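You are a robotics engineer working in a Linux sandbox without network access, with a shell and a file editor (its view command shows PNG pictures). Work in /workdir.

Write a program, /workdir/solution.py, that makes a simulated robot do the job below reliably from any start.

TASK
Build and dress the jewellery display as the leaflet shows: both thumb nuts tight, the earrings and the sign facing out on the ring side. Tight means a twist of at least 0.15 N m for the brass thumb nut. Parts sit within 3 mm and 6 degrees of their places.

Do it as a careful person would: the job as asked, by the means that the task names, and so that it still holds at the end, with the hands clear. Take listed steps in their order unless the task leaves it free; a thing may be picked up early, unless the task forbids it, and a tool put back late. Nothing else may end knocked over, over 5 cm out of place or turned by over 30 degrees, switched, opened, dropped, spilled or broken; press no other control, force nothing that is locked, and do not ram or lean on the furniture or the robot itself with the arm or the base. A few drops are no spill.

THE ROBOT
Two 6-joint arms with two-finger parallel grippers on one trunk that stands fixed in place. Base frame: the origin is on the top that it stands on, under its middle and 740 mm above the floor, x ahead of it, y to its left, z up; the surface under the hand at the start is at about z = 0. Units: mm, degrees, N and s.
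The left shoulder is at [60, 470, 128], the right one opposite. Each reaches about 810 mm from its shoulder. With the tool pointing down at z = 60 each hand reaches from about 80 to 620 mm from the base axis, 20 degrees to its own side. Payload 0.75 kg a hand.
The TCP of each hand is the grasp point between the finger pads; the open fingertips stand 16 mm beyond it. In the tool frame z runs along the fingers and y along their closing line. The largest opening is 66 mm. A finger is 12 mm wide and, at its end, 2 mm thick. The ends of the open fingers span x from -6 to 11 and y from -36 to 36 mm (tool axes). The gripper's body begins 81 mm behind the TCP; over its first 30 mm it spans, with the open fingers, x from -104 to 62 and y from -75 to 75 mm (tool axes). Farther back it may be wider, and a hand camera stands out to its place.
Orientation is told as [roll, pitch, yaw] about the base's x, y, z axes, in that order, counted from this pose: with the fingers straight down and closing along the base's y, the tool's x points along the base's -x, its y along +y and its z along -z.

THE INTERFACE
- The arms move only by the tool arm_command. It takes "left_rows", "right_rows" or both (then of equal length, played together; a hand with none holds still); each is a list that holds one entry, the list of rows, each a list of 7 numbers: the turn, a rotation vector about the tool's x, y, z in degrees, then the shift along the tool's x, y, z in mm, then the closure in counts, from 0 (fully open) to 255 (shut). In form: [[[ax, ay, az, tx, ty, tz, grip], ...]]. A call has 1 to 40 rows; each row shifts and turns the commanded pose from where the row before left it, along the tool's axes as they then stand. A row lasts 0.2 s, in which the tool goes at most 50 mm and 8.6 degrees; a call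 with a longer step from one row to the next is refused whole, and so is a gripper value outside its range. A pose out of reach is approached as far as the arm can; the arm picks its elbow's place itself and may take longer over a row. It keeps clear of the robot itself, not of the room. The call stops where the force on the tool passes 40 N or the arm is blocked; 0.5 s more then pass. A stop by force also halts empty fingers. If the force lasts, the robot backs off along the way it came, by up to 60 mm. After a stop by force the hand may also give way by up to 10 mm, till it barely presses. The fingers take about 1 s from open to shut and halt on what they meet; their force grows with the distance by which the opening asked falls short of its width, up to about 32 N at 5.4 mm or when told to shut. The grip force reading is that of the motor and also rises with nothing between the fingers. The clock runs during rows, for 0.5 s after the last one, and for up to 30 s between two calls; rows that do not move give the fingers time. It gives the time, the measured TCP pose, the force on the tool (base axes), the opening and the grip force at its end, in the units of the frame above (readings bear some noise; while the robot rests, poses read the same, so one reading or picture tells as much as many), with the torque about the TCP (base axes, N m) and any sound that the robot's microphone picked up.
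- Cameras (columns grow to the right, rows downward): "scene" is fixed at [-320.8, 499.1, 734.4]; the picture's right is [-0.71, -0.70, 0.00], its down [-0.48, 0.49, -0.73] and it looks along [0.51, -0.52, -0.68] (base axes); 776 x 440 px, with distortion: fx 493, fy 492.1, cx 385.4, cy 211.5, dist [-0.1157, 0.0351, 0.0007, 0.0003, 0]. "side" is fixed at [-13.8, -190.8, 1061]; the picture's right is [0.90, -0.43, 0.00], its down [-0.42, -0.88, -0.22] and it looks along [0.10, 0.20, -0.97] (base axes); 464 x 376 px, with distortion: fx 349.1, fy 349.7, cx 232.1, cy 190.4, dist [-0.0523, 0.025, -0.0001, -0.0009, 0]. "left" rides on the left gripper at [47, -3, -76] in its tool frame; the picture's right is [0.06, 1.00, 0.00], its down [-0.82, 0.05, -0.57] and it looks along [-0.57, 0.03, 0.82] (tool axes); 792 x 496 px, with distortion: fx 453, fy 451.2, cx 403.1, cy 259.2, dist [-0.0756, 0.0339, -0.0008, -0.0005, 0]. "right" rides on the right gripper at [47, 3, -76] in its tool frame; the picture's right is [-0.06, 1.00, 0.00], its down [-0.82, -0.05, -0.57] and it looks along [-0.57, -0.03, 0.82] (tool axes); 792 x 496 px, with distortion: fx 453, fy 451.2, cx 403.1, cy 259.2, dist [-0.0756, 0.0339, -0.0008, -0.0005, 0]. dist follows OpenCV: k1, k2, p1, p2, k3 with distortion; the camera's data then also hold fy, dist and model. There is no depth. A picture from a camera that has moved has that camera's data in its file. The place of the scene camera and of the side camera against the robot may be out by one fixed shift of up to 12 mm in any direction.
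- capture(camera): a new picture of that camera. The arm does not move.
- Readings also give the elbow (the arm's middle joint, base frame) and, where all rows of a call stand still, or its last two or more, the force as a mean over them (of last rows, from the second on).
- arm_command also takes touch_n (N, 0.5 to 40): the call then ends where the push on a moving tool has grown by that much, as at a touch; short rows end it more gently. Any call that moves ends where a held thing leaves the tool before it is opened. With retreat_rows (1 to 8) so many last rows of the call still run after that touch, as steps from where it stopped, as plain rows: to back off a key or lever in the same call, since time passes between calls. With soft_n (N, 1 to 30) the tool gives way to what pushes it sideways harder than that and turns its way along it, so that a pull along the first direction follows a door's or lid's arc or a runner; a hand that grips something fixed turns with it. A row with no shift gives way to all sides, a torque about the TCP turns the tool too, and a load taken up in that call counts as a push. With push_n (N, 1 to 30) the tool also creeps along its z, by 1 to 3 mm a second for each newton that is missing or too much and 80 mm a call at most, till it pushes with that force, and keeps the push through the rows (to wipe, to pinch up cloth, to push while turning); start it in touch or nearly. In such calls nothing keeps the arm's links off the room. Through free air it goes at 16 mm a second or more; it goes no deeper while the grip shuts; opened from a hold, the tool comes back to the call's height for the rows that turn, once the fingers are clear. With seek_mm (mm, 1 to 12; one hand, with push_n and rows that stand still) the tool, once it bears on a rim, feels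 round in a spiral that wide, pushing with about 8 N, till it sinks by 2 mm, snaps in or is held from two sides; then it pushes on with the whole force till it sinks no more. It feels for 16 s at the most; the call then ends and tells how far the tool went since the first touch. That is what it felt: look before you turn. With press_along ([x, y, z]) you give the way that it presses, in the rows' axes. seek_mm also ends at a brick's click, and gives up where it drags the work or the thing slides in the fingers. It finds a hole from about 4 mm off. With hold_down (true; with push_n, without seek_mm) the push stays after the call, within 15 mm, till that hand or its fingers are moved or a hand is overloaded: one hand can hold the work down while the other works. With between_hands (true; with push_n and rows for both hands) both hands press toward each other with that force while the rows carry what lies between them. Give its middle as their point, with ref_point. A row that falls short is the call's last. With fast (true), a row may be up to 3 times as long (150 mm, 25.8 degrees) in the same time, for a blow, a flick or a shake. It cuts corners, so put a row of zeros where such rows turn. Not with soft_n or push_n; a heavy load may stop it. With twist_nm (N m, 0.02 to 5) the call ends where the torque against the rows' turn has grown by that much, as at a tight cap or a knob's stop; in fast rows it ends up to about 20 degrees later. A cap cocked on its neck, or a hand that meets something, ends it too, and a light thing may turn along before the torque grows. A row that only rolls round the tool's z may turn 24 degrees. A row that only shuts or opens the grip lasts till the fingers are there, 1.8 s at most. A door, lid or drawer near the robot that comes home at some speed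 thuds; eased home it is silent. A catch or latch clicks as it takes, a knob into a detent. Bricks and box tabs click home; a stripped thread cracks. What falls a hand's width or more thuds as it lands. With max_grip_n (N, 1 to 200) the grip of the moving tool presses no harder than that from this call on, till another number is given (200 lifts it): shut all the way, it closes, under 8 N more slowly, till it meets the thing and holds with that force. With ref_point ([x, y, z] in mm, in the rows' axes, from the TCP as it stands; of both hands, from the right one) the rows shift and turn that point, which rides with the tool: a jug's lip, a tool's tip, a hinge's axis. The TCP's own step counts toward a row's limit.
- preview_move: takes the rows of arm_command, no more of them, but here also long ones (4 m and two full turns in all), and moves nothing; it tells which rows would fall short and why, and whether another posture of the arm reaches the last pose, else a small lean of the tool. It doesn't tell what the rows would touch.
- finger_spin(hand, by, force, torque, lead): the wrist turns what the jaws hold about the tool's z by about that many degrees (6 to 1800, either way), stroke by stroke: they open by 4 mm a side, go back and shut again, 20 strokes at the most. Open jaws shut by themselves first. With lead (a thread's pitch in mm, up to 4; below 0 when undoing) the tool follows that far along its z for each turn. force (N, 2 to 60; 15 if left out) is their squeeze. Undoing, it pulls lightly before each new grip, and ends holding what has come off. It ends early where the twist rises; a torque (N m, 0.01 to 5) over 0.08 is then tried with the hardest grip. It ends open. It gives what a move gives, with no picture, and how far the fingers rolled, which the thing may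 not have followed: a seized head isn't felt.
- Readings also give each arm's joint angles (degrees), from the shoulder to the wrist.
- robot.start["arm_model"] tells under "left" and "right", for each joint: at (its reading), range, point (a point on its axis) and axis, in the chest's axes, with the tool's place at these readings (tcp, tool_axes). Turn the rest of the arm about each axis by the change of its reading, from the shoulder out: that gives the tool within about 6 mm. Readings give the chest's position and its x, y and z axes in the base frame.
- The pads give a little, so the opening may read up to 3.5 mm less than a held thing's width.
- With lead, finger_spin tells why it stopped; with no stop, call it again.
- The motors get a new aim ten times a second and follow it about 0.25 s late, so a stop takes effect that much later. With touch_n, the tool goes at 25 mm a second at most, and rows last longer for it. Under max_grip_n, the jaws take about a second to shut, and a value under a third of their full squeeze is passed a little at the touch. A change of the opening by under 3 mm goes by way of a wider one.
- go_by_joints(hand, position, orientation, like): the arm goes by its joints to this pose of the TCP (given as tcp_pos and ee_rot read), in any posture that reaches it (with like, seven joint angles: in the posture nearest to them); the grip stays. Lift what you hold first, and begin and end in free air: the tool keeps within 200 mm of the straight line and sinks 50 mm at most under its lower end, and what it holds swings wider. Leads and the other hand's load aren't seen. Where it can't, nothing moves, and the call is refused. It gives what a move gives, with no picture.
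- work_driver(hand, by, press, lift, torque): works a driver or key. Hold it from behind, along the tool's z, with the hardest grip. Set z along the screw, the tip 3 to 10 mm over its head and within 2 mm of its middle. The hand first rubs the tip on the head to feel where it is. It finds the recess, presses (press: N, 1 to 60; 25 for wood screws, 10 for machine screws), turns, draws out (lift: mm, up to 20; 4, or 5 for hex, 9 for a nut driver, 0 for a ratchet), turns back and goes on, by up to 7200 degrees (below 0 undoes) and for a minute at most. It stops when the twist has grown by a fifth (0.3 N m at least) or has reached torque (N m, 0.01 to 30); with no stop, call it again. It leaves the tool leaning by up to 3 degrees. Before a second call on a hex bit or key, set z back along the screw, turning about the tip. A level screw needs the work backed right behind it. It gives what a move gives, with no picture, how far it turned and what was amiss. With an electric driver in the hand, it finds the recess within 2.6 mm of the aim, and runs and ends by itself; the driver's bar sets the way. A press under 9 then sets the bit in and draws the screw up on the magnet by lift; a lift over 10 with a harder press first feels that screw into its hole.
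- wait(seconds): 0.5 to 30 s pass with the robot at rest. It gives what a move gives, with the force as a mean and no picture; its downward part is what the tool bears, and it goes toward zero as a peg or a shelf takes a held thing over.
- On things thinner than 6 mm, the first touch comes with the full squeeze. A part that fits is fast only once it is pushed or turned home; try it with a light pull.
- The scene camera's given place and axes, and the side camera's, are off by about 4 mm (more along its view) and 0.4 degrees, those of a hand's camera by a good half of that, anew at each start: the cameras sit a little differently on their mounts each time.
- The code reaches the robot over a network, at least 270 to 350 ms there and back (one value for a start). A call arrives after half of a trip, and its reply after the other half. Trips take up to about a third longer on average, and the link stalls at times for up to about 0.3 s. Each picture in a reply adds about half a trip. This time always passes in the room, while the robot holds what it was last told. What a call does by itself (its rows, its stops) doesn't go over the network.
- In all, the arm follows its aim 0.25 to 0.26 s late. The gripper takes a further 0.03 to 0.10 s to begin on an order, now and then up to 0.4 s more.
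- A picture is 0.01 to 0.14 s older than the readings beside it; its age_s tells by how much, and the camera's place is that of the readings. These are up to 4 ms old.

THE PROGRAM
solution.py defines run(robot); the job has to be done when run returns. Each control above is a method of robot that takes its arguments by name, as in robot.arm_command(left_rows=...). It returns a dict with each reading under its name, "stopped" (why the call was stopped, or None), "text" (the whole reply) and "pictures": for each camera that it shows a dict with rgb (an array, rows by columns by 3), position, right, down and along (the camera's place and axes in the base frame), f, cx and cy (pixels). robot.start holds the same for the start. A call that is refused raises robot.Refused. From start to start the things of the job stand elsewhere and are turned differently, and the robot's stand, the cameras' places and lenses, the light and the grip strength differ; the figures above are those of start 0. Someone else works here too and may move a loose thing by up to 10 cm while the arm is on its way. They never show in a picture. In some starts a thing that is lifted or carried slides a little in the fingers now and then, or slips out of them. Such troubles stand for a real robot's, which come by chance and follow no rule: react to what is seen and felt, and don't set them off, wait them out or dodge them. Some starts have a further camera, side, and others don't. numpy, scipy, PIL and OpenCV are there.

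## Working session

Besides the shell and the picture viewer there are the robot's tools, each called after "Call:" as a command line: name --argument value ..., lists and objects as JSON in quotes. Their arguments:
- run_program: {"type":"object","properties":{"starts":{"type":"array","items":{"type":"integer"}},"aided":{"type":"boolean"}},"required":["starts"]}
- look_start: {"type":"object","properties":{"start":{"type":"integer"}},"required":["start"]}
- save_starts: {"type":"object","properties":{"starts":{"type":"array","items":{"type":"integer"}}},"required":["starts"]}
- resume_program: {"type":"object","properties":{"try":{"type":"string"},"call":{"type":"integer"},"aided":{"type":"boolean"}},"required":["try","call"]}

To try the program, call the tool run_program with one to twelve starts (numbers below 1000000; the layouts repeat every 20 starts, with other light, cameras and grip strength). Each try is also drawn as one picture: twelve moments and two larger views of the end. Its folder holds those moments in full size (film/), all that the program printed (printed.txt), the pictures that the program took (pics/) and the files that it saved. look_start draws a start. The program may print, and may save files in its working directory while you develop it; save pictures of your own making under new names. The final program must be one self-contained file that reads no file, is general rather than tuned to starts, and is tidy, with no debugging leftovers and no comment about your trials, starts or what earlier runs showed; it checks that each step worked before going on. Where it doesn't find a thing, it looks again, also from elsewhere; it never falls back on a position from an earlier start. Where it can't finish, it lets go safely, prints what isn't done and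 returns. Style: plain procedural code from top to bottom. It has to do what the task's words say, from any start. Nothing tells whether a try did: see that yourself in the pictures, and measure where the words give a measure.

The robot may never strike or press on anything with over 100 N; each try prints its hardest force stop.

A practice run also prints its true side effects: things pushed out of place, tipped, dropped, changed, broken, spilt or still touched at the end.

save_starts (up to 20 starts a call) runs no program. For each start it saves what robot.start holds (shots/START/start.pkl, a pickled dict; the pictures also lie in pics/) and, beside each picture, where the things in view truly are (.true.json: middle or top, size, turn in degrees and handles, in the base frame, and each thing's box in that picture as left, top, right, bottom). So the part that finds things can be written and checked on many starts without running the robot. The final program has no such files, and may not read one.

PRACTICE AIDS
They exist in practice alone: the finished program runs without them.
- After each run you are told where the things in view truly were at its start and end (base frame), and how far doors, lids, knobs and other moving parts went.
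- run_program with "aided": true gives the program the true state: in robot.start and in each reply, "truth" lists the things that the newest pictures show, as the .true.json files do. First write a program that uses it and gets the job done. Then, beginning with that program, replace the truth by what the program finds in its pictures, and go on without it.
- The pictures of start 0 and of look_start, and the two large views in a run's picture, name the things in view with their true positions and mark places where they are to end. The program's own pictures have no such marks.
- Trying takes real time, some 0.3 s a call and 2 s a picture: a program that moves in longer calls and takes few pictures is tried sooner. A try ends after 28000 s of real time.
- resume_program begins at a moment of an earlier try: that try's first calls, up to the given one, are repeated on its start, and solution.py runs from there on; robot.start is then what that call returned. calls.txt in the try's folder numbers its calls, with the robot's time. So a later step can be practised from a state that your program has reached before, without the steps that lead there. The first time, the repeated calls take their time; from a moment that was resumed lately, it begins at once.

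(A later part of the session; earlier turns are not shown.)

```bash
cd /workdir; cat src/e_look.py src/f_find.py
```

```text
# ---------------------------------------------------------------------------
# Looking, and calibrating the arms
# ---------------------------------------------------------------------------

TABLE_SPOTS = np.array([(x, y, 10.0) for x in range(0, 601, 25) for y in range(-500, 501, 25)
                        if np.hypot(x, y) > 70 and np.hypot(x - 60, abs(y) - 470) > 140 and np.hypot(x, y) < 650])


def look(hand):
    """A picture from the hand's camera. It rides on the hand, so it holds only till the hand moves."""
    data = JOB.robot.capture(camera=hand.name)["pictures"][hand.name]
    reading = camera_pose(data) @ inv(hand.read_mount)
    hand.skews.append(true_joints(hand, reading) - hand.joints)
    note_pose(hand, reading_at(hand, true_joints(hand, reading) - np.median(hand.skews, 0)))
    picture = make_picture(data, hand.white, hand.mount, hand)
    picture.hand, picture.reading = hand, reading
    picture.screens = JOB.things + hand.body + other_hand(hand).body
    return picture


def keep(picture):
    """Fix a picture, and the grippers that it shows, where they are now."""
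    picture.screens = [make_thing(s.name, s.kind, world(s), None, s.shape) if s.kind == "gripper" else s
                       for s in picture.screens]
    attach(picture, None)
    return picture


def imagined_picture(hand, joints):
    """The camera as it would stand in that posture, with the fingers open."""
    tool = Record(pose=tool_pose(hand, joints), on=None)
    picture = make_picture(hand.lens, hand.white, hand.mount, tool)
    picture.screens = [make_thing(f.name, f.kind, shift(y=f.on.side * FULL_OPENING / 2), tool, f.shape)
                       for f in hand.body[:4]]
    return picture


def viewpoints(hand, targets, distances, leans, count=400, beside=(), floor=0.0):
    """Random postures, clear of everything, from which the camera looks at one of the targets."""
    uniform = JOB.random.uniform
    cameras = (shift(*JOB.random.choice(targets, count).T) @ turn(Z, uniform(0, 360, count))
               @ turn(Y, 180 + uniform(*leans, count)) @ turn(Z, uniform(0, 360, count))
               @ shift(z=-uniform(*distances, count)) @ turn(X, -7))
    joints = arm_joints(hand, cameras @ inv(hand.mount))
    joints = joints[(joint_margin(hand, joints) > 3) & (np.abs(joints[:, 3]) < 65) & (joints[:, 4] > 30)]
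    return joints[clearance(hand, joints, FULL_OPENING, beside=beside, floor=floor) > 18]


def effort(hand, joints):
    """About how many seconds the way to each posture takes."""
    return np.abs((joints - hand.joints) / JOINT_RATES).max(-1)


def rest_posture(hand):
    return np.array([-5 * hand.side, -15, 85, 0, 100, 0.0])


def stand_back(hand):
    """Take a hand to its place of rest; if the other is in its way and free, that one goes first."""
    if effort(hand, rest_posture(hand)) > 0.2:
        try:
            travel(hand, rest_posture(hand))
        except Trouble:
            if other_hand(hand).held:
                raise
            travel(other_hand(hand), rest_posture(other_hand(hand)))
            travel(hand, rest_posture(hand))


def fit_mount(hand, pictures):
    """Find where the camera sits on the hand from the fingers that it sees."""
    camera = Record(pose=hand.read_mount, on=hand)
    views = [make_picture(dict(hand.lens, rgb=picture.rgb), hand.white, np.eye(4), camera) for picture in pictures]
    for view in views:
        view.screens = [make_thing("knuckle", f.kind, f.pose, f.on, f.shape) for f in hand.body[1:4:2]]
    covariance = fit(hand.body[0:4:2], views, [(camera, [1.5, 1.5, 3, 0.25, 0.25, 0.25])], (24, 10, 4, 3))
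    hand.mount = hand.finger_mount = camera.pose
    hand.mount_weight = inv(np.linalg.cholesky(covariance + np.diag([0.25, 0.25, 0.3, 0.01, 0.01, 0.05]) ** 2))


def sight_base(base, picture, reaches):
    """The base's pose in a picture's own frame, with its weights; None if the picture doesn't bear it out."""
    seen = make_thing(base.name, base.kind, base.pose)
    covariance = fit([seen], [picture], [(seen, [10, 10, 10, 2, 2, 2])], reaches)
    borne, share = support(seen, [picture])
    log("sight", picture.hand.name, borne, share, to_twist(inv(base.pose) @ seen.pose))
    if borne < 0.75 or share < 0.35:
        return None
    noise = np.diag([0.25, 0.25, 0.25, 0.05, 0.05, 0.05]) ** 2
    return Record(hand=picture.hand, reading=picture.reading, pose=inv(world(picture)) @ seen.pose,
                  weight=inv(np.linalg.cholesky(2 * covariance + noise)))


def adjust_arms(base, sightings):
    """Fit the joints' zero errors, the mounts and the places of arms and base to all sightings; give the misfit."""
    def unpack(values):
        return shift(*values[:2]) @ turn(Z, values[2]), [np.split(arm, [6, 9]) for arm in np.split(values[3:], 2)]

    def misfit(values):
        pose, arms = unpack(values)
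        terms = []
        for hand, (offsets, stand, mount) in zip(JOB.hands, arms):
            terms += [offsets / [1.5, 0.6, 0.6, 4, 4, 4], stand / [9, 9, 2], hand.mount_weight @ mount]
            own = [s for s in sightings if s.hand is hand]
            if own:
                joints = arm_joints(hand, shift(*stand) @ np.array([s.reading for s in own]), 0)
                tools = tool_pose(hand, joints - np.median(hand.skews, 0) + offsets)
                cameras = tools @ hand.finger_mount @ from_twist(mount)
                terms += [s.weight @ to_twist(inv(camera @ s.pose) @ pose) for s, camera in zip(own, cameras)]
        return np.concatenate(terms)

    guess = np.r_[base.pose[:2, 3], heading(base.pose), *(np.r_[h.offsets, h.stand, np.zeros(6)] for h in JOB.hands)]
    guess = least_squares(misfit, guess, method="lm", xtol=1e-5).x
    result = least_squares(misfit, guess, loss="cauchy", f_scale=3, max_nfev=10)
    base.pose, arms = unpack(result.x)
    log("adjust", result.x, np.sqrt(np.mean(result.fun ** 2)))
    for hand, (offsets, stand, mount) in zip(JOB.hands, arms):
        hand.offsets, hand.stand, hand.mount = offsets, stand, hand.finger_mount @ from_twist(mount)
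        note_pose(hand, hand.reading)
        note_aim(hand, hand.aim)
    return np.sqrt(np.mean(result.fun ** 2))


def spot_base(picture):
    """Search one picture for the base, whichever way round it lies."""
    base = make_thing("base", "base", None)
    middles = [shift(x, y) for x in (260, 460) for y in (-100, 100)]
    sweep(base, [picture], [at @ turn(Z, angle) for at in middles for angle in range(-180, 0, 10)], 100, 10)
    sweep(base, [picture], [base.pose @ turn(Z, angle) for angle in range(-8, 9, 2)], 16, 4)
    ways = [make_thing(base.name, base.kind, base.pose @ turn(Z, angle)) for angle in (0, 180)]
    scores = []
    for way in ways:
        fit([way], [picture], [(way, [8, 8, 20, 4, 4, 2])], (36, 24, 12, 5, 3))
        edges = edge_candidates(way, picture, 3)
        scores.append(((edges.weights * (np.abs(edges.offsets) < 1.6)).max(1) - 0.15).sum())
    log("spot", scores, to_twist(base.pose))
    return ways[np.argmax(scores)]


def calibrate(base):
    """Look at the base from many postures of each arm and learn from that where the hands truly are."""
    for hand in JOB.hands:
        fit_mount(hand, [Record(rgb=hand.lens["rgb"])])
    sightings = []
    for hand in JOB.hands:
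        stand_back(other_hand(hand))
        beside, pictures, done = [other_hand(hand).joints], [], []
        while len(done) < 8 and len(pictures) < 16:
            if done:
                postures = viewpoints(hand, [base.pose[:3, 3] + [0, 0, 20]], (250, 330), (5, 45), 1500, beside, 137)
                novelty = cdist(postures * [1, 2, 1, 2, 2, 0.7], np.array(done) * [1, 2, 1, 2, 2, 0.7]).min(1)
                travel(hand, postures[np.argmax(novelty - 6 * effort(hand, postures))])
            else:
                target = base.pose[:3, 3] + JOB.random.normal(0, [50, 50, 0]) * bool(pictures)
                postures = viewpoints(hand, [target], (380, 430), (15, 35), 1500, beside, 162)
                travel(hand, postures[np.argmin(effort(hand, postures))])
            pictures.append(look(hand))
            sighting = done and sight_base(base, pictures[-1], (45, 20, 8, 3))
            if not sighting:
                guess = spot_base(pictures[-1])
                if sightings and abs(wrapped(heading(guess.pose) - heading(base.pose))) > 90:
                    guess.pose = guess.pose @ turn(Z, 180)
                sighting = sight_base(guess, pictures[-1], (3, 3))
                if sighting and not sightings:
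                    base.pose = guess.pose
            if sighting:
                sightings.append(sighting)
                done.append(hand.joints)
                adjust_arms(base, sightings)
        if len(done) < 5:
            raise Trouble("the %s camera doesn't find the base" % hand.name)
        fit_mount(hand, pictures)
        if adjust_arms(base, sightings) > 5:
            raise Trouble("the pictures disagree about where the base is")


def survey():
    """Pictures that together show each spot of the table twice."""
    spots, views = TABLE_SPOTS, []
    for hand in JOB.hands:
        clear = blind_map(imagined_picture(hand, hand.joints))
        clear = cv2.erode(clear, np.ones((41, 41), np.uint8), borderValue=0)
        for joints in viewpoints(hand, spots, (300, 400), (0, 35), 1500, [rest_posture(other_hand(hand))], 162)[:300]:
            camera = imagined_picture(hand, joints)
            pixels, seen = to_pixels(camera, spots)
            sight = world(camera)[:3, 3] - spots
            slant = norm(sight[:, :2], axis=1) / sight[:, 2]       # from straight above, glare hides the colours
            seen &= (sample(clear, pixels[None])[0] > 0) & (norm(sight, axis=1) < 480) & (slant > 0.25) & (slant < 1.1)
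            views.append(Record(name=len(views), hand=hand, joints=joints, seen=seen))
    wanted, chosen = np.full(len(spots), 2), []
    while views and len(chosen) < 18:
        view = max(views, key=lambda v: v.seen @ wanted ** 2 * (1 - abs(v.joints[5]) / 900))
        if view.seen @ wanted ** 2 <= 10:
            break
        chosen.append(view)
        views.remove(view)
        wanted = (wanted - view.seen).clip(min=0)
    log("survey", len(chosen), np.bincount(wanted))
    pictures = []
    for hand in sorted(JOB.hands, key=lambda h: -effort(h, rest_posture(h))):
        own = [view for view in chosen if view.hand is hand]
        while own:
            view = min(own, key=lambda v: effort(hand, v.joints))
            own.remove(view)
            stand_back(other_hand(hand))
            hand.closure = 0
            travel(hand, view.joints)
            pictures.append(keep(look(hand)))
    return pictures


def set_up(robot):
    JOB.robot, JOB.random, JOB.troubles = robot, np.random.default_rng(1), 0
    JOB.hands = [make_hand("left", 1, robot.start), make_hand("right", -1, robot.start)]
    JOB.things = [make_thing("pole", "pole", np.eye(4))]
    JOB.things += [make_thing(h.name + " foot", "arm foot", shift(*h.shoulder[:2])) for h in JOB.hands]
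    JOB.base = make_thing("base", "base", shift(360))       # the search for it begins straight ahead
    JOB.leaflet = make_thing("leaflet", "leaflet", None)
    JOB.missing = [make_thing("%s %d" % (kind, k), kind, None) for k, kind in enumerate(LOOSE_KINDS)]
    JOB.slots = {}                                          # for each kind of card, the slots that it fits
    note_readings(robot.start)


# ---------------------------------------------------------------------------
# Finding the parts
# ---------------------------------------------------------------------------

# How unsure the twist is of a thing on the table, of a card in its slot, of a hand, and of what it holds.
ON_TABLE = [4, 4, 0.1, 0.05, 0.05, 4]
IN_SLOT = [0.5, 0.5, 0.1, 1.5, 0.1, 0.5]
OF_HAND = [1.2, 1.2, 1.2, 0.25, 0.25, 0.25]
IN_HAND = [2.5, 0.4, 2.5, 0.7, 4, 0.7]
FLAT_IN_HAND = [2.5, 0.02, 2.5, 0.1, 4, 0.1]
IN_SEAT = [0.4, 0.4, 0.2, 0.2, 0.2, 0.2]
JUST_SET = [1, 1, 3, 2, 2, 2]

LOOSE_KINDS = ["rack", "shelf", "post", "post", "cone", "cone", "cone", "nut", "nut"] + RINGS
LEANS = shift(z=5) @ turn(X, np.array([0.0, -5.5, 5.5])) @ shift(z=-5)          # of a card in its slot
LYING = {"cone": shift(-20, 0, 15.2) @ turn(Y, 102), "post": shift(-50, 0, 10) @ turn(Y, 90)}
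EARRING_SPOTS = list(product((-13.5, -8.5, 8.5, 13.5), [-4.5], (23, 26, 29)))
ENOUGH_CREDIT = 0.21


def resting_poses(thing):
    """The ways in which a thing may rest on the table. One that was found before may have toppled since."""
    angles = {"shelf": range(0, 180, 6), "rack": range(0, 180, 10), "post": range(0, 90, 30)}.get(thing.kind, [0])
    if thing.kind in LYING and thing.pose is not None:
        return np.concatenate([turn(Z, angles), turn(Z, range(0, 360, 15)) @ LYING[thing.kind]])
    return turn(Z, angles)


def search_step(thing):
    return 10 if thing.shape.radius > 80 else 4 if thing.shape.radius > 25 else 3


def square_to_pads(hand):
    """A held part lies flat between the pads: it can only have slid along them or swung about the pinch."""
    part, grip = hand.held, hand.taken.grip
    slide = to_twist(inv(PINCH) @ hand.pinch.pose @ part.pose @ grip @ PINCH) * [1, 0, 1, 0, 1, 0]
    hand.pinch.pose, part.pose = PINCH, from_twist(slide) @ inv(grip @ PINCH)


def freedom(thing):
    """The node that a fit may move to match the thing, and how far. A seated thing is first put in its place."""
    for hand in JOB.hands:
        if thing is hand.held:
            square_to_pads(hand)
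            return hand.pinch, FLAT_IN_HAND if thing.kind in CARDS else IN_HAND
    if thing.on is None:
        return thing, (np.reshape(ON_TABLE, (2, 3)) @ thing.pose[:3, :3] ** 2).ravel()
    thing.pose = np.eye(4)
    return thing, IN_SLOT if thing.kind in JOB.slots else IN_SEAT


def match(things, pictures, hands=(), loose=None):
    """Fit the things to the pictures, along with the hands on which these ride."""
    free = [(node, JUST_SET if node is loose else spread) for node, spread in map(freedom, things)]
    for thing, (node, _) in zip(things, free):
        if thing.kind in CARDS and node is thing and thing.on:
            sweep(thing, pictures, LEANS, 0, 1)
    fit(things, pictures, free + [(hand, OF_HAND) for hand in hands], (24, 12, 6, 3) if hands else (14, 7, 3))


def others_than(thing):
    return [other for other in JOB.things if not rides_on(other, thing)]


def lookalikes(thing):
    """Poses that are hard to tell from each other: the shelf slid lengthways, a lying post end for end."""
    if thing.kind == "shelf":
        return list(thing.pose @ shift(np.arange(-42, 43, 3)))
    if thing.kind == "post" and toppled(thing):
        return [thing.pose, thing.pose @ shift(z=POST_BODY) @ turn(X, 180)]
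    return []


def home_in(thing, pictures):
    step = search_step(thing)
    sweep(thing, pictures, spun(thing.pose, [-3, -1, 1, 3]), 6 * step, step / 3, others_than(thing))
    match([thing], pictures)
    if lookalikes(thing):
        sweep(thing, pictures, lookalikes(thing), 1, 1)
        match([thing], pictures)


def credit(thing, pictures):
    """How well the two best pictures show the thing's edges and colours where it is thought to be, from 0 to 1."""
    scores, hollow = [0.0], []
    ground = list(COLOURS).index("walnut" if footing(thing)[0, 2] > BASE_TOP else "table")
    for picture in pictures:
        if edge_candidates(thing, picture, 3).share > 0.4:
            seen = make_thing(thing.name, thing.kind, world(thing))
            fit([seen], [picture], [(seen, OF_HAND)], (6, 3))
            scores.append(support(seen, [picture])[0] * contrast_scores(seen, [picture], np.zeros((1, 3)), 1.6)[0])
            middle = to_pixels(picture, carry(seen.pose, [[seen.shape.middle]]))[0]
            hollow.append(sample(colour_map(picture, ground), middle)[0, 0] > 128)
    log("credit", thing.name, world(thing)[:2, 3], sorted(scores), np.mean(hollow) if hollow else -1)
    if not hollow or (np.mean(hollow) > 0.4) != (thing.kind in RINGS):
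        return 0.0
    return np.mean(sorted(scores)[-2:])


def search(thing, pictures, spots):
    """Put the thing at its likeliest place among the spots, away from the other things; tell if it is there."""
    poses, step, votes = resting_poses(thing), search_step(thing), np.zeros(len(spots))
    for picture in pictures:
        pixels, seen = to_pixels(picture, spots[None])
        nearby = cv2.dilate(colour_map(picture, thing.shape.colour[0]), np.ones((51, 51), np.uint8))
        votes += (seen * sample(blind_map(picture), pixels) * ((sample(nearby, pixels) > 128) - 0.4))[0]
    tiles = np.unique(np.round(spots[votes > 0, :2] / (14 * step)), axis=0) * 14 * step
    guesses = [make_thing(thing.name, thing.kind, None) for _ in tiles]
    for guess, tile in zip(guesses, tiles):
        guess.score = sweep(guess, pictures, shift(*tile, spots[0, 2] - 10) @ poses, 7 * step, step, JOB.things)
    for guess in sorted(guesses, key=lambda one: -one.score)[:8]:
        home_in(guess, pictures)
        room = min(gaps_to(other, footing(guess))[0] for other in JOB.things)
        if room > 5 and credit(guess, pictures) > ENOUGH_CREDIT:
            thing.pose, thing.on = guess.pose, None
            return True
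    return False


def first_pictures():
    pictures = [make_picture(data, table_tint(data["rgb"]), camera_pose(data))
                for data in JOB.robot.start["pictures"].values()]
    for picture in pictures:
        picture.screens = JOB.hands[0].body + JOB.hands[1].body
    return pictures


def find_leaflet(pictures):
    """Search the far half of the table for the leaflet's stand, which the arms must keep clear of."""
    sweep(JOB.leaflet, pictures, [shift(530, 0)], 180, 8)
    fit([JOB.leaflet], pictures, [(JOB.leaflet, [10, 10, 0.1, 0.1, 0.1, 2])], (24, 10, 3))
    log("leaflet", to_twist(JOB.leaflet.pose))


def fill_rack(rack, pictures):
    """Tell which way the rack faces. The cards in it get their true names when their earrings are looked at."""
    fillings = [[make_thing(kind, kind, LEANS[int(kind in CARDS)], make_seat(rack, way @ shift(*slot, 8), 10))
                 for kind, slot in zip(["sign"] + CARDS, RACK_SLOTS)] for way in turn(Z, [0, 180])]
    scores = [sum(contrast_scores(card, pictures, np.zeros((1, 3)), 1.6)[0] for card in cards) for cards in fillings]
    log("rack", scores)
    sign, *cards = fillings[np.argmax(scores)]
    JOB.things += [sign, *cards]
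    JOB.slots = {"sign": [sign.on], **{card.kind: [card.on for card in cards] for card in cards}}


def earrings_in_view(card, picture):
    """The pixels of some spots on a card's earrings, and how squarely the picture shows each (0 if not at all)."""
    spots, eye = carry(world(card), EARRING_SPOTS), world(picture)[:3, 3]
    pixels, seen = to_pixels(picture, spots)
    for other in picture.screens:
        if other is not card:
            seen &= ~hidden_by(other, eye, spots, 1.5)
    return pixels, seen * ((spots - eye) @ world(card)[:3, 1] / norm(spots - eye, axis=1)).clip(min=0)


def stones_of(cards, pictures):
    """The stone of each card, by the colour of its earrings; None if the pictures leave a doubt."""
    votes = np.zeros((len(cards), len(CARDS)))
    for (row, card), picture in product(zip(votes, cards), pictures):
        pixels, weights = earrings_in_view(card, picture)
        row += [sample(colour_map(picture, list(COLOURS).index(stone)), pixels[None])[0] @ weights / 255
                for stone in CARDS]
    *_, (second, _), (best, order) = sorted((votes[:, order].trace(), order) for order in permutations(range(3)))
    log("stones", votes.ravel(), best - second)
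    return [CARDS[k] for k in order] if best - second > 1.5 else None


def recheck(pictures):
    """Follow the things on the table to where the pictures show them; the parts that they don't show are missing."""
    for thing in [one for one in JOB.things if one.on is None and one.kind in ("base", "rack", *HOLDS)]:
        if thing.shape.radius > 80:             # shifted lengthways, a long thing would still half match its old place
            sweep(thing, pictures, spun(thing.pose, range(-42, 43, 6)), 110, 10, others_than(thing))
            home_in(thing, pictures)
        match([thing], pictures)
        log("recheck", thing.name, to_twist(world(thing)))
        if thing.kind in HOLDS and credit(thing, pictures) < ENOUGH_CREDIT:
            lose(thing)


def take_stock():
    """Survey the table till all things are found, where they were or elsewhere. A lost part may lie on the base."""
    pictures = survey()
    find_leaflet(pictures)
    recheck(pictures)
    base_spots = carry(JOB.base.pose, list(product(range(-125, 126, 25), range(-50, 51, 25), [BASE_TOP + 10])))
    for attempt in range(3):
        pictures += survey() if attempt else []
        for thing in list(JOB.missing):
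            if search(thing, pictures, TABLE_SPOTS) or thing.pose is not None and search(thing, pictures, base_spots):
                JOB.missing.remove(thing)
                JOB.things.append(thing)
                if thing.kind == "rack":
                    fill_rack(thing, pictures)
        snapshot("found", pictures)
        if not JOB.missing:
            return
    raise Trouble("not found: " + ", ".join(thing.kind for thing in JOB.missing))
```

```bash
cd /workdir; cat src/g_grips.py; cat src/i_job.py src/y_dev.py
```

```text
# ---------------------------------------------------------------------------
# Choosing grips
# ---------------------------------------------------------------------------

def make_hold(width, height, symmetry, half=0):
    """A part's width between the fingers, the height of the pinch, the turn that leaves it alike, its half length."""
    return Record(width=width, height=height, turns=turn(Z, np.arange(0.0, 360, symmetry)),
                  sides=(0, 180) if symmetry == 360 else (0,), ends=[[-half, 0, 0], [half, 0, 0]])


HOLDS = {
    "cone": make_hold(16, 22, 15), "sign": make_hold(3, 33, 360, 35), "post": make_hold(20, 55, 90, 10),
    "shelf": make_hold(36, 6.5, 180, 112), "nut": make_hold(25, 7.5, 15),
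    **{stone: make_hold(24.6, 5, 15) for stone in RINGS}, **{stone: make_hold(1.6, 55, 360, 23) for stone in CARDS},
}
PADS = [PINCH[:3, 3]]


def grip_on(kind, side=0, tilt=0):
    """A tool pose, in a part's frame, by which the part can be held. A slanting tool takes the sign near its corner."""
    aside = np.interp(tilt, [-30, -18, 18, 30], [-1, 0, 0, 1]) if kind == "sign" else 0
    return turn(Z, side) @ shift(22 * aside, 0, HOLDS[kind].height + 3 * abs(aside)) @ turn(Y, tilt) @ DOWN @ inv(PINCH)


def standoff(part):
    """How far the tool backs off till the fingers are clear of the part."""
    return part.shape.corners[:, 2].max() - HOLDS[part.kind].height + 35 + 25 * (part.kind in RINGS)


def carriers(node):
    return [thing for thing in JOB.things if rides_on(node.on, thing)]


def toppled(part):
    return lean(world(part)) > 45


def place_of(part):
    return part.on or make_seat(None, part.pose, 0)


def best_way(hand, grip, part, seat):
    """How awkward it is to take or leave a part at a seat with this grip, with the best turn and opening for it."""
    hold, way = HOLDS[part.kind], Record(hand=hand, grip=grip, seat=seat, cost=np.inf)
    poses = world(seat) @ hold.turns @ grip
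    joints = arm_joints(hand, np.array([poses, shift(z=seat.depth + 8) @ poses,
                                        within_reach(hand, poses @ shift(z=-standoff(part)))]))
    margin = joint_margin(hand, joints).min(0)
    able = np.flatnonzero((margin > 2) & (np.ptp(joints, axis=0).max(1) < 50))
    for spare in (24, 10) if len(able) else ():
        opening, posture = hold.width + spare, joints[0, able]
        room = clearance(hand, posture, opening, skip=[part, *carriers(seat)], floor=-20).clip(0.1, 30)
        gaps = clearance(hand, joints[:, able].reshape(-1, 6), opening, skip=[part]).reshape(3, -1).min(0)
        costs = 40 / margin[able] + 60 / room + 120 / spare + (posture[:, 3] / 50) ** 2
        costs[(gaps <= 0) | (room < 1.5)] = np.inf
        if costs.min() < way.cost:
            way.cost, way.turn, way.opening = costs.min(), hold.turns[able[costs.argmin()]], opening
    way.cost += ((180 - lean(grip)) / 20) ** 2
    return way


def ways_at(part, seat):
    tilts = range(30, 103, 6) if toppled(part) else range(-48, 49, 3 if part.kind == "sign" else 6)
    return [best_way(hand, grip_on(part.kind, side, tilt), part, seat)
            for hand, side, tilt in product(JOB.hands, HOLDS[part.kind].sides, tilts)]


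def easiest_way(part):
    way = min(ways_at(part, part.on), key=lambda one: one.cost)
    if way.cost == np.inf:
        raise Trouble("no hand reaches the %s" % part.kind)
    return way


def cost_of(moves):
    return sum(way.cost for move in moves for way in move)


def best_move(takings, leavings):
    return min(zip(takings, leavings), key=lambda move: cost_of([move]))


def stations(part):
    """Free seats where a part can be left for a new grip: slots for cards, else open spots of the table."""
    if part.kind in JOB.slots:
        free = [slot for slot in JOB.slots[part.kind] if all(
            thing is part or norm((world(thing) - world(slot))[:3, 3]) > 4 for thing in JOB.things)]
        return [make_seat(slot.on, slot.pose @ turn(Z, angle), slot.depth) for slot in free for angle in (0, 180)]
    ends = np.linspace(*part.shape.corners[[0, -1]] * [0, 0, 1] if toppled(part) else HOLDS[part.kind].ends, 7)
    stance = turn(Z, 180) @ LYING[part.kind] if toppled(part) else turn(Z, heading(JOB.base.pose))
    poses = shift(*TABLE_SPOTS[:, :2].T) @ stance
    room = np.min([gaps_to(thing, carry(poses, ends)).min(1) for thing in JOB.things if thing is not part], 0)
    costs = norm(TABLE_SPOTS[:, :2] - [220, 0], axis=1) - 4 * room.clip(max=70)
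    return [make_seat(None, poses[k], 0) for k in np.argsort(costs) if room[k] > 40][:24:3]


def plan_moves(part, seat):
    """The easiest moves, each a way to take the part and a way to leave it, that bring it to the seat."""
    takings, leavings = ways_at(part, place_of(part)), ways_at(part, seat)
    plans = [[best_move(takings, leavings)]]
    if cost_of(plans[0]) > 70:
        stops = [ways_at(part, station) for station in stations(part)]
        for between in *permutations(stops, 1), *permutations(stops, 2):
            plans.append(list(map(best_move, [takings, *between], [*between, leavings])))
    return min(plans, key=cost_of)


# ---------------------------------------------------------------------------
# The job
# ---------------------------------------------------------------------------

def clear_hands():
    """Put back what is held, open the fingers and draw both hands away."""
    for hand in JOB.hands:
        if hand.held:
            put_back(hand)
        elif hand.closure > closure_for(10):
            set_fingers(hand, closure_for(hand.width + 24))
    for hand in sorted(JOB.hands, key=lambda one: -one.pose[2, 3]):
        stand_back(hand)
        set_fingers(hand, 0)


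def persist(step, *arguments):
    """Do a step; when it goes wrong, clear the hands, see where everything is now and do it again."""
    for attempt in range(4):
        try:
            if attempt:
                clear_hands()
                for hand in JOB.hands:
                    take_charge(hand)
                if JOB.base in JOB.things:
                    take_stock()
            return step(*arguments)
        except (Trouble, ValueError, JOB.robot.Refused) as trouble:     # a search with no result gives a ValueError
            log("TROUBLE", trouble, traceback.format_exc() * (type(trouble) is not Trouble))
            snapshot("trouble")
            JOB.troubles += 1
            if attempt == 3 or JOB.troubles > 10:
                raise Trouble(str(trouble)) from trouble
            print("Trying again:", trouble)


def occupant(seat):
    return next((thing for thing in JOB.things if thing.on is seat), None)


def fill_next(wanted):
    """Fill the first empty seat that the arms can reach. A part that sits askew in it is set in anew."""
    loose = [thing for thing in JOB.things if all(thing.on is not seat for _, seat in wanted)]
    empty = [(kind, seat) for kind, seat in wanted if not occupant(seat)]
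    for kind, seat in empty:
        parts = [part for part in loose if part.kind == kind]
        askew = [part for part in parts if norm((world(part) - world(seat))[:3, 3]) < 20]
        moves, part = min(((plan_moves(part, seat), part) for part in askew or parts), key=lambda p: cost_of(p[0]))
        if cost_of(moves) < np.inf:
            move_part(part, moves)
            snapshot("installed")
            return
    if empty:
        raise Trouble("no hand can bring the %s to its place" % empty[0][0])


def install(wanted):
    """Fill seats, each given as (kind of part, seat); give the parts set in."""
    while not all(occupant(seat) for _, seat in wanted):
        persist(fill_next, wanted)
    return [occupant(seat) for _, seat in wanted]


def fetch_out(part, wanted):
    """Move a part to an open spot if it would be harder to reach once the wanted ones stand in their seats."""
    present, takings = JOB.things, ways_at(part, place_of(part))
    JOB.things = present + [make_thing("planned", kind, world(seat)) for kind, seat in wanted]
    later, spots = ways_at(part, place_of(part)), stations(part)
    JOB.things = present
    log("fetch", part.name, min(way.cost for way in later), min(way.cost for way in takings))
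    if min(way.cost for way in later) > min(way.cost for way in takings) + 4 and spots:
        moves = min(([best_move(takings, ways_at(part, spot))] for spot in spots), key=cost_of)
        if cost_of(moves) < np.inf:
            move_part(part, moves)


def name_cards():
    """Look at the earrings in the rack, from one place after another, till it is clear which card is which."""
    cards = [thing for thing in JOB.things if thing.kind in CARDS]
    targets = [world(card)[:3, 3] + [0, 0, 26] for card in cards]
    views = [Record(hand=hand, joints=joints) for hand in JOB.hands for joints in
             viewpoints(hand, targets, (170, 320), (15, 65), 20000, [rest_posture(other_hand(hand))], 75)[:200]]
    for view in views:
        camera = imagined_picture(view.hand, view.joints)
        camera.screens += JOB.things
        view.shares = np.array([earrings_in_view(card, camera)[1].mean() for card in cards])
    pictures, shares = [], np.zeros(len(cards))
    for _ in range(5):
        view = views.pop(np.argmax([np.sqrt(shares + view.shares).sum() for view in views]))
        log("card view", view.hand.name, view.shares, view.joints, len(views))
        stand_back(other_hand(view.hand))
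        travel(view.hand, view.joints)
        pictures += measure([view.hand], carriers(cards[0]))[0]
        confirm(carriers(cards[0]), pictures[-1:])
        stones, shares = stones_of(cards, pictures), shares + view.shares
        if stones:
            for card, stone in zip(cards, stones):
                card.name, card.kind, card.shape = stone, stone, SHAPES[stone]
            return
    raise Trouble("the earring cards can't be told apart")


def straighten(cards):
    """Stand the cards upright in their slots, and see that they stay so and are in the leaflet's order."""
    leaning = cards
    for _ in range(4):
        for card in leaning:
            stand_upright(card)
        watch_with_both(cards[1])
        pictures, _ = measure(JOB.hands, cards + landmarks(cards[1].on))
        log("leans", *[lean(card.pose) for card in cards])
        confirm(cards, pictures)
        if stones_of(cards, pictures) not in (CARDS, None):
            raise Trouble("the earring cards aren't in the leaflet's order")
        leaning = [card for card in cards if lean(card.pose) > 3.5]
        if not leaning:
            return
    raise Trouble("the %s keeps leaning" % leaning[0].kind)


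def build(undone):
    """Go through the leaflet's steps, striking each off the list when it is done."""
    for hand in JOB.hands:
        take_charge(hand)
    base = JOB.base
    find_leaflet(first_pictures())
    JOB.things.append(JOB.leaflet)
    persist(calibrate, base)
    JOB.things.append(base)
    persist(take_stock)

    cones = install([("cone", make_seat(base, shift(*at, 19), 7)) for at in HOLES])
    undone.remove("cones")
    install([(stone, make_seat(cone, shift(z=12), 42)) for stone, cone in zip(RINGS, cones)])
    undone.remove("rings")
    install([("sign", make_seat(base, shift(*SIGN_SLOT, 16), 10))])
    undone.remove("sign")

    frame = [("post", make_seat(base, shift(*at, 10), 16)) for at in SOCKETS]
    frame.append(("shelf", make_seat(base, shift(0, SOCKETS[0][1], 10 + POST_BODY), 24)))
    for nut in [thing for thing in JOB.things if thing.kind == "nut"]:
        persist(fetch_out, nut, frame)
    for post in install(frame[:2]):
        persist(draw_near, post)
    posts = install(frame[:2])              # anew, should the pull have unseated one
    undone.remove("posts")
    shelf, = install(frame[2:])
    undone.remove("shelf")
    nuts = install([("nut", make_seat(post, shift(z=NUT_START), 2)) for post in posts])
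    undone.remove("nuts")
    for nut in nuts:
        persist(tighten, nut, [])
        snapshot("installed")
    undone.remove("tightening the nuts")

    persist(name_cards)
    slots = [make_seat(shelf, shift(x, 0, 6), 10) for x in CARD_SLOTS]
    for stone in CARDS:
        JOB.slots[stone] += slots
    cards = install(list(zip(CARDS, slots)))
    undone.remove("earring cards")
    persist(straighten, cards)
    undone.remove("straightening the cards")


def run(robot):
    set_up(robot)
    undone = ["cones", "rings", "sign", "posts", "shelf", "nuts", "tightening the nuts", "earring cards",
              "straightening the cards", "clearing the hands"]
    try:
        build(undone)
    except (Trouble, robot.Refused) as trouble:
        print("Giving up:", trouble)
    for _ in range(3):
        try:
            clear_hands()
            undone.remove("clearing the hands")
            break
        except (Trouble, ValueError, robot.Refused) as trouble:
            print("While clearing the hands:", trouble)
    print("Not done: " + ", ".join(undone) if undone else "The display is built and dressed.")


import pickle, time, traceback, io
np.set_printoptions(suppress=True, linewidth=250, precision=2)
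DEV = Record(file=None, clock=0, pics={}, npic=0, ncall=0, nsnap=0, truth=None, quiet=False, keep=[])
def log(*a):
    s = "%6.1f c%d p%d " % (DEV.clock, DEV.ncall, DEV.npic) + " ".join("%.2f" % v if isinstance(v, (float, np.floating)) else str(np.array(v) if isinstance(v, (list, tuple)) else v) for v in a)
    if DEV.file: DEV.file.write(s + "\n"); DEV.file.flush()
    elif not DEV.quiet: print(s)
class Saver(pickle.Pickler):
    def persistent_id(self, o):
        if isinstance(o, Proxy): return ("robot", 0)
        if isinstance(o, np.ndarray) and o.ndim >= 2 and o.dtype == np.uint8:
            return ("rgb", DEV.pics.get(o[::40, ::40].tobytes(), None)) if o.ndim == 3 else ("map", 0)
        if isinstance(o, Record) and hasattr(o, "hulls"):
            for k, v in SHAPES.items():
                if v is o: return ("shape", k)
def snapshot(tag, *extra):
    if DEV.file:
        DEV.nsnap += 1
        with open("snap%03d.pkl" % DEV.nsnap, "wb") as f: Saver(f).dump((JOB, extra))
        log("SNAP", DEV.nsnap, tag)
class Proxy:
    def __init__(self, robot):
        self.r, self.start, self.Refused = robot, robot.start, robot.Refused
        for c, p in robot.start.get("pictures", {}).items(): DEV.pics[p["rgb"][::40, ::40].tobytes()] = c
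        self.known = {}; self.f = open("trace.txt", "w"); self.g = open("replies.pkl", "wb")
        pickle.dump(("start", {k: v for k, v in robot.start.items() if k != "pictures"}), self.g)
    def __getattr__(self, name):
        def call(**kw):
            r = getattr(self.r, name)(**kw)
            DEV.ncall += 1
            DEV.clock = r.get("clock", DEV.clock)
            DEV.truth = r.get("truth", DEV.truth)
            DEV.reply = r
            pickle.dump((name, dict({k: v for k, v in r.items() if k != "pictures"}, kw=kw)), self.g); self.g.flush()
            for c, p in r.get("pictures", {}).items():
                DEV.pics[p["rgb"][::40, ::40].tobytes()] = DEV.npic; DEV.npic += 1
            h = "left" if "left_rows" in kw else "right" if "right_rows" in kw else kw.get("hand")
            odd = [l for l in r["text"].split("\n") if not l.startswith(("clock", "left_", "right_", "chest", "left joints", "right joints", "stops so far"))]
            self.f.write("%d %.1f %s %s %s %s\n" % (DEV.ncall, DEV.clock, name, {k: len(v[0]) if "_rows" in k and k != "retreat_rows" else v for k, v in kw.items()},
                [r.get(h + k) for k in ("_tcp_pos", "_ee_rot", "_wrist_force", "_wrist_torque", "_width", "_gripper_force")] if h else "", odd if h else "")); self.f.flush()
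            for t in r.get("truth") or []:
                c = np.array(t["centre"]); K = self.known.setdefault(t["name"], [])
                if DEV.ncall > 90 and min([norm(c - k) for k in K] + [99]) > 5 and min(norm(c - r.get(hd.name + "_tcp_pos", hd.pose[:3, 3])) for hd in JOB.hands) > 70: log("MOVED", t["name"], c, t["yaw"], t["tilt"])
                if min([norm(c - k) for k in K] + [99]) > 2: K.append(c)
            if h and odd: log("NOTE", name, h, " | ".join(odd)[:400])
            return r
        return call
def restore(robot, blob):
    import base64, zlib
    class U(pickle.Unpickler):
        def persistent_load(self, k):
            if k[0] == "shape": return SHAPES[k[1]]
            if k[0] == "rgb": return np.zeros((496, 792, 3), np.uint8)
    vars(JOB).update(vars(U(io.BytesIO(zlib.decompress(base64.b64decode(blob)))).load()[0]))
    JOB.robot = robot
    for h in JOB.hands: note_pose(h, h.reading)
def log_truth(part):
    T = [t for t in DEV.truth or [] if isinstance(t, dict)]
    B = [t for t in T if t["name"] == "display base"]
    if B:
        B = shift(*B[0]["centre"][:2]) @ turn(Z, B[0]["yaw"])
        for t in T:
            c = carry(inv(B), [t["centre"]])[0]
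            if part.kind in t["name"] and abs(c[0]) < 140 and abs(c[1]) < 65:
                log("TRUTH", t["name"], c, wrapped(t["yaw"] - heading(B)), {k: v for k, v in t.items() if k == "tilt"})
def wrap(fn):
    def run(robot):
        DEV.file = open("log.txt", "w")
        try: fn(Proxy(robot))
        except Exception: log(traceback.format_exc()); print(traceback.format_exc()[-200:]); snapshot("crash")
        log("END cpu", time.process_time())
    return run
```

```bash
cd /workdir; cat src/h_handle.py
```

```text
# ---------------------------------------------------------------------------
# Picking parts up and setting them in
# ---------------------------------------------------------------------------

SLIDES = np.array([shift(x, 0, z) @ turn(Y, angle)          # of a part between the pads
                   for x, z, angle in product(range(-12, 13, 4), range(-8, 21, 4), range(-30, 31, 6))])


def shown(thing, pictures, share=0.3):
    return max(support(thing, [picture])[0] for picture in pictures) > share


def measure(hands, things, loose=None):
    """Fit the things to new pictures from these hands; give those, and the map from the room to the first hand."""
    pictures = [look(hand) for hand in hands]
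    told = hands[0].pose
    match(things, pictures, hands, loose)
    part, pinch = hands[0].held, hands[0].pinch
    if part is things[0] and not shown(part, pictures):     # it may have slid in the fingers
        unslid = pinch.pose, part.pose
        sweep(part, pictures, SLIDES @ part.pose, 0, 1)
        match(things, pictures, hands)
        if not shown(part, pictures, 0.6):
            pinch.pose, part.pose = unslid
    log("measure", *[to_twist(inv(tool_pose(h, h.joints)) @ h.pose)[:3] for h in hands], *["| " + " ".join("%s %.2f/%.2f" % (t.kind, *support(t, [p])) for t in things) for p in pictures])
    snapshot("measure", pictures, things)
    return [keep(picture) for picture in pictures], told @ inv(hands[0].pose)


def confirm(things, pictures):
    for thing in things:
        if not shown(thing, pictures):
            raise Trouble("the %s isn't where it was expected" % thing.kind)


def sight_grip(hand, part, grip):
    """Look at a part, or for an edge-on card at its slot; give the tool pose at which this hand has that grip on it."""
    things = carriers(part) if part.kind in CARDS and part.on else [part, *carriers(part)]
    pictures, to_hand = measure([hand], things)
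    confirm(things[:1], pictures)
    note_pose(hand, hand.reading)
    return to_hand @ world(place_of(part)) @ grip


def reach_for(part, way):
    """Bring the open fingers round the part; give the tool pose that was aimed at."""
    hand, grip = way.hand, way.turn @ way.grip
    stand_back(other_hand(hand))
    hand.closure = 0
    travel_to(hand, world(way.seat) @ grip @ shift(z=-standoff(part)))
    goal = sight_grip(hand, part, grip)
    hand.closure = closure_for(way.opening)
    settle(hand, within_reach(hand, goal @ shift(z=22 - standoff(part))), PADS, 2)
    glide(hand, goal, 40)
    for attempt in range(3):
        goal = sight_grip(hand, part, grip)
        log("at grip", to_twist(inv(goal) @ hand.pose))
        if attempt == 2 or np.abs(carry(hand.pose - goal, PADS)).max() < (3 if hand.force[2] > BEARING else 1.3):
            return goal
        settle(hand, goal, PADS, 1.0)


def draw_away(part, way):
    set_fingers(way.hand, closure_for(way.opening))
    glide(way.hand, within_reach(way.hand, way.hand.pose @ shift(z=-standoff(part))), 50)
    set_fingers(way.hand, 0)


def pick_up(part, way):
    hand, goal = way.hand, reach_for(part, way)
    if hand.force[2] > BEARING:
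        relax(hand, 0)
    set_fingers(hand, 255)
    log("gripped", part.name, hand.width, DEV.reply[hand.name + "_gripper_force"])
    if not -3.5 < hand.width - HOLDS[part.kind].width < 2:
        set_fingers(hand, closure_for(way.opening))
        raise Trouble("the fingers didn't close on the %s as they should" % part.kind)
    hand.held, hand.taken = part, way
    part.on, part.pose = hand.pinch, inv(world(hand.pinch)) @ goal @ inv(way.grip)
    square_to_pads(hand)
    glide(hand, shift(z=way.seat.depth + 8) @ hand.pose, 20)
    glide(hand, within_reach(hand, shift(z=20) @ hand.pose), 50)
    log("lifted", hand.width)


def bring_watcher(holder, part, postures):
    """Bring the free hand to where its camera best sees the part and the base or rack; give the hands that look."""
    hand, place = other_hand(holder), world(part)[:3, 3]
    board = min((one for one in JOB.things if one.kind in ("base", "rack")), key=lambda one: gaps_to(one, [place])[0])
    for near in np.array([130, 230, 330]) + 0.9 * part.shape.radius:
        options = viewpoints(hand, [place], (near, near + 130), (35, 75), 12000, postures)[:80]
        if len(options) > 15:
            break
    scores = []
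    for joints in options:
        picture = imagined_picture(hand, joints)
        picture.screens += JOB.things + holder.body
        own, rest = (edges_in_view(thing, picture) for thing in (part, board))
        scores.append((own.length @ own.seen) * own.seen.mean() * (0.2 + rest.seen.mean()))
    log("watcher", len(options), max(scores, default=0))
    hand.closure = 0
    for joints in options[np.argsort(-np.array(scores) / (1 + 0.03 * effort(hand, options)))[:4]]:
        route = plan_route(hand, joints, 3)
        if route:
            follow(hand, route)
            return [holder, hand]
    return [holder]


def watch_with_both(part):
    for hand in sorted(JOB.hands, key=lambda one: one.pose[2, 3]):
        bring_watcher(other_hand(hand), part, [other_hand(hand).joints])


def landmarks(seat):
    """The things by which a seat is sighted: those that carry it, and the posts and shelf that stand with it."""
    beneath = carriers(seat)
    return [thing for thing in JOB.things if thing in beneath
            or thing.kind in ("post", "shelf") and JOB.base in beneath and rides_on(thing, JOB.base)]


def tool_over(way, height, stance=np.eye(4)):
    """The tool pose that holds the part at that height over its seat."""
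    return shift(z=height) @ world(way.seat) @ stance @ way.turn @ inv(way.hand.pinch.pose @ way.hand.held.pose)


def entry_stances(part, way):
    """The stances in which a part enters: a card dips one corner into its slot, slides to that end and straightens up.

    It is the corner away from the hand, toward which pressing drives the card, if the arm reaches that far.
    """
    if part.kind not in JOB.slots:
        return [np.eye(4)]
    for corner, _, _ in sorted(HOLDS[part.kind].ends, key=lambda end: -way.grip[:3, 2] @ end):
        stances = [shift(corner + slide * np.sign(corner)) @ turn(Y, np.degrees(rise / corner)) @ shift(-corner)
                   for slide, rise in ((-3, 3.2), (-3, 3.2), (3, 3.2), (2, 2))]
        if joint_margin(way.hand, arm_joints(way.hand, tool_over(way, way.seat.depth + 8, stances[0]))) > 2:
            break
    return stances


def line_up(part, way, hands):
    """Hold the part just over its seat, as the cameras see them; give its stances, its ends and the map to the hand."""
    hand, things, stances = way.hand, [part, *landmarks(way.seat)], None
    for tolerance in 0, 1.2, 1.2, 1.2, 6:
        pictures, to_hand = measure(hands, things)
        confirm([part] + [thing for thing in things if thing.on is None], pictures)
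        stances = stances or entry_stances(part, way)
        ends = carry(hand.pinch.pose @ part.pose, HOLDS[part.kind].ends)
        goal = to_hand @ tool_over(way, way.seat.depth, stances[0])
        log("in hand", to_twist(inv(PINCH) @ hand.pinch.pose @ part.pose @ way.grip @ PINCH), "miss", landing_miss(hand, goal, ends))
        if landing_miss(hand, goal, ends) < tolerance:
            return stances, ends, to_hand
        posture = arm_joints(hand, goal)
        log("able", norm((tool_pose(hand, posture) - goal)[:3, 3]), clearance(hand, posture, hand.width, skip=[part])[0])
        if norm((tool_pose(hand, posture) - goal)[:3, 3]) > 6 or clearance(hand, posture, hand.width, skip=[part]) < -3:
            break
        settle(hand, goal, ends, 0.8, 7)
    raise Trouble("the %s can't be lined up with its place as it is held" % part.kind)


def press_home(part, way, hands):
    """Lower the part into its seat and press it, wiggling it if it catches; if it stays out, lift it and try again."""
    hand, seat = way.hand, way.seat
    for _ in range(5):
        stances, ends, to_hand = line_up(part, way, hands)
        lower(hand, to_hand @ tool_over(way, seat.depth - 4, stances[0]), ends)
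        log("entered", to_twist(inv(to_hand @ world(seat) @ way.turn) @ world(part)), hand.force)
        for sunk, stance in zip((5.5, 6.5, 10), stances[1:]):
            glide(hand, to_hand @ tool_over(way, seat.depth - sunk, stance), 8)
            log("slid", to_twist(inv(to_hand @ world(seat) @ way.turn) @ world(part)), hand.force)
        for aim, caught in (max(seat.depth - 9, -6), max(seat.depth - 4, 1.2)), (-6, 2.2):
            glide(hand, to_hand @ tool_over(way, aim), 15)
            if height_over(seat, part, to_hand) > caught:
                log("caught", to_twist(inv(to_hand @ world(seat) @ way.turn) @ world(part)), hand.force)
                glide(hand, to_hand @ tool_over(way, aim + 1), 1.2, 4)
            if height_over(seat, part, to_hand) > seat.depth - 3:
                break
        log("pressed", to_twist(inv(to_hand @ world(seat) @ way.turn) @ world(part)), hand.force)
        relax(hand)
        _, to_hand = measure(hands, [part, *landmarks(seat)])
        log("seen", to_twist(inv(world(seat) @ way.turn) @ world(part)), hand.force)
        if height_over(seat, part, np.eye(4)) < min(2.1 + seat.depth / 5, 6):
            return
        note_pose(hand, hand.reading)
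        glide(hand, shift(z=seat.depth + 10 - height_over(seat, part, to_hand)) @ hand.pose, 20)
    raise Trouble("the %s doesn't go into its place" % part.kind)


def height_over(seat, part, to_hand):
    return (world(part) - to_hand @ world(seat))[2, 3]


def let_go(part, way):
    way.hand.held = None
    part.on, part.pose = (way.seat, np.eye(4)) if way.seat.on else (None, way.seat.pose)
    draw_away(part, way)


def check_seating(part, hands):
    """See that a part sits as it should. If these hands' cameras don't show it, look again from elsewhere."""
    seat = part.on
    if not shown(part, measure(hands, [part, *landmarks(seat)], part)[0]):
        watch_with_both(part)
        if not shown(part, measure(JOB.hands, [part, *landmarks(seat)], part)[0]):
            lose(part)
            raise Trouble("the %s isn't in its place" % part.kind)
    log("placed", part.name, to_twist(part.pose))
    log_truth(part)
    x, y, height = part.pose[:3, 3]
    if norm([x, y, max(height, 0)]) > 4.5 or lean(part.pose) > (11 if part.kind in CARDS else 6):
        attach(part, make_seat(seat.on, seat.pose @ part.pose, seat.depth))
        raise Trouble("the %s doesn't sit right" % part.kind)


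def set_in(part, way):
    hand, seat = way.hand, way.seat
    travel_to(hand, tool_over(way, seat.depth + 22))
    leaving = within_reach(hand, tool_over(way, 0) @ shift(z=[0, -standoff(part)]))
    hands = bring_watcher(hand, part, [hand.joints, *arm_joints(hand, leaving)])
    press_home(part, way, hands)
    let_go(part, way)
    if rides_on(part, JOB.base):
        check_seating(part, hands)


def put_back(hand):
    """Return a held part to where it was taken. If that can't be done by sight, let it go just over that place."""
    part, way = hand.held, hand.taken
    try:
        set_in(part, way)
    except Trouble:
        if hand.held:
            travel_to(hand, tool_over(way, way.seat.depth + 22))
            glide(hand, within_reach(hand, tool_over(way, 1.8 * way.seat.depth)), 15)
            let_go(part, way)


def move_part(part, moves):
    for taking, leaving in moves:
        log("PLAN", part.name, taking.hand.name, taking.cost, leaving.cost, 180 - lean(taking.grip), "relay" * (leaving is not moves[-1][1]))
        pick_up(part, taking)
        set_in(part, leaving)


def stand_upright(card):
    """With loose fingers, tip a card back so that its foot slides to the slot's front wall, then raise it against that.

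    From anywhere else in the slot it would sag forward under its earrings.
    """
    way = easiest_way(card)
    way.opening = 50
    goal = reach_for(card, way)
    set_fingers(way.hand, closure_for(5))
    for backward in (7.8, -2):
        glide(way.hand, shift(*backward * world(card.on)[:3, 1]) @ goal, 6)
        log("led", backward, (way.hand.pose - goal)[:3, 3] @ world(card.on)[:3, :3], way.hand.width, way.hand.force)
    draw_away(card, way)


# ---------------------------------------------------------------------------
# Tightening a nut
# ---------------------------------------------------------------------------

PITCH, NUT_OPENING = 1.0, 46.0
STROKES, STROKE = 7, 305.0              # these bring a nut down to just short of the shelf
TIGHT, TWIST_AIM = 0.15, 0.195          # N m


def roll(hand, angle, step):
    """Turn the wrist alone by that angle, in steps of that size; give the torque against a clockwise turn."""
    send(hand, np.linspace(hand.target, hand.target + [0, 0, 0, 0, 0, angle], int(abs(angle) / step) + 2)[1:])
    return -hand.torque @ hand.reading[:3, 2]


def nearest_hand(thing):
    return min(JOB.hands, key=lambda hand: norm(hand.shoulder - world(thing)[:3, 3]))


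def draw_near(post):
    """If the wrist couldn't stand upright over a post, as turning its nut needs, pull the base nearer by that post."""
    hand, base = nearest_hand(post), JOB.base
    ways = (np.array([hand.shoulder, base.pose[:3, 3]]) - world(post)[:3, 3]) * [[1, 1, 0], [-1, -1, 0]]
    course = [0.7, 0.3] / norm(ways, axis=1) @ ways         # partly lengthways, so that the base turns little
    pulls = [shift(*length * course / norm(course)) for length in (38, 28, 18)]
    pulls = [pull for pull in pulls if all(gaps_to(thing, carry(pull @ base.pose, base.shape.points)).min() > 15
                                           for thing in others_than(base))]
    slant = 180 - lean(within_reach(hand, world(post) @ shift(z=NUT_START) @ grip_on("nut")))
    log("slant", slant, len(pulls))
    if slant > 5 and pulls:
        way = easiest_way(post)
        reach_for(post, way)
        set_fingers(way.hand, 255)
        glide(way.hand, pulls[0] @ way.hand.pose, 12)
        log("pulled", pulls[0][:2, 3], way.hand.force, way.hand.width)
        base.pose = pulls[0] @ base.pose
        relax(way.hand)
        draw_away(post, way)
        take_stock()
        watch_with_both(post)
        check_seating(post, JOB.hands)


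def nut_grip(hand, nut, off_axis):
    """The grip from above for the start of a stroke, with the nut that far from the wrist's axis."""
    grip = shift(z=3) @ grip_on("nut") @ shift(PINCH[0, 3] - off_axis)
    return turn(Z, arm_joints(hand, within_reach(hand, world(nut.on) @ grip))[5] + STROKE / 2) @ grip


def come_down_on(hand, nut):
    grip = nut_grip(hand, nut, 0)
    hand.closure = closure_for(NUT_OPENING)
    travel_to(hand, world(nut.on) @ grip @ shift(z=-standoff(nut)))
    glide(hand, within_reach(hand, sight_grip(hand, nut, grip) @ shift(z=-12)), 30)


def lift_off(hand, height):
    set_fingers(hand, closure_for(NUT_OPENING))
    glide(hand, within_reach(hand, hand.pose @ shift(z=-height)), 40)


def grip_anew(hand, nut, off_axis):
    """Open the fingers, turn the wrist back, centre the fingers on the nut and shut them."""
    if hand.width < HOLDS["nut"].width - 3:
        lift_off(hand, standoff(nut))
        come_down_on(hand, nut)
    elif hand.closure == 255:
        lift_off(hand, 12)
        roll(hand, -STROKE / 2 - hand.target[5], 23)
    goal = within_reach(hand, sight_grip(hand, nut, nut_grip(hand, nut, off_axis)))
    glide(hand, goal, 20)
    log("at nut", to_twist(inv(goal) @ hand.pose), 180 - lean(goal))
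    if np.abs(carry(inv(goal) @ hand.pose, PADS) - PADS).max() > 1.8:
        settle(hand, goal, PADS, 1.3)
    set_fingers(hand, 255)
    relax(hand, 0)


def draw_tight(hand, friction):
    """Turn the nut on in small steps; give the most twist that it took, beyond that of its free run."""
    twists, most = [0, 0], 0
    while most < TWIST_AIM and len(twists) < 30 and hand.width > HOLDS["nut"].width - 3:
        twists.append(roll(hand, 3, 2) - friction)
        most = max(most, np.mean(twists[-3:]))
    log("twists", friction, twists, most, hand.width)
    return most


def tighten(nut, free_run):
    """Run the nut down its stud with strokes of the wrist, noting the twist of each in the list; then draw it tight."""
    hand = nearest_hand(nut)
    stand_back(other_hand(hand))
    come_down_on(hand, nut)
    while len(free_run) < STROKES:
        grip_anew(hand, nut, 1.5)
        free_run.append(roll(hand, STROKE, 12))
        nut.on.pose = nut.on.pose @ shift(z=-STROKE / 360 * PITCH)
        log("stroke", hand.joints[5], free_run[-1], hand.width, nut.on.pose[2, 3], hand.force)
    most = 0
    for _ in range(6):
        grip_anew(hand, nut, 2.8)
        most = max(most, draw_tight(hand, np.median(free_run)))
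        if most > TIGHT + 0.02:
            break
    lift_off(hand, standoff(nut))
    log_truth(nut)
    if most < TIGHT:
        raise Trouble("a nut doesn't come tight")
```

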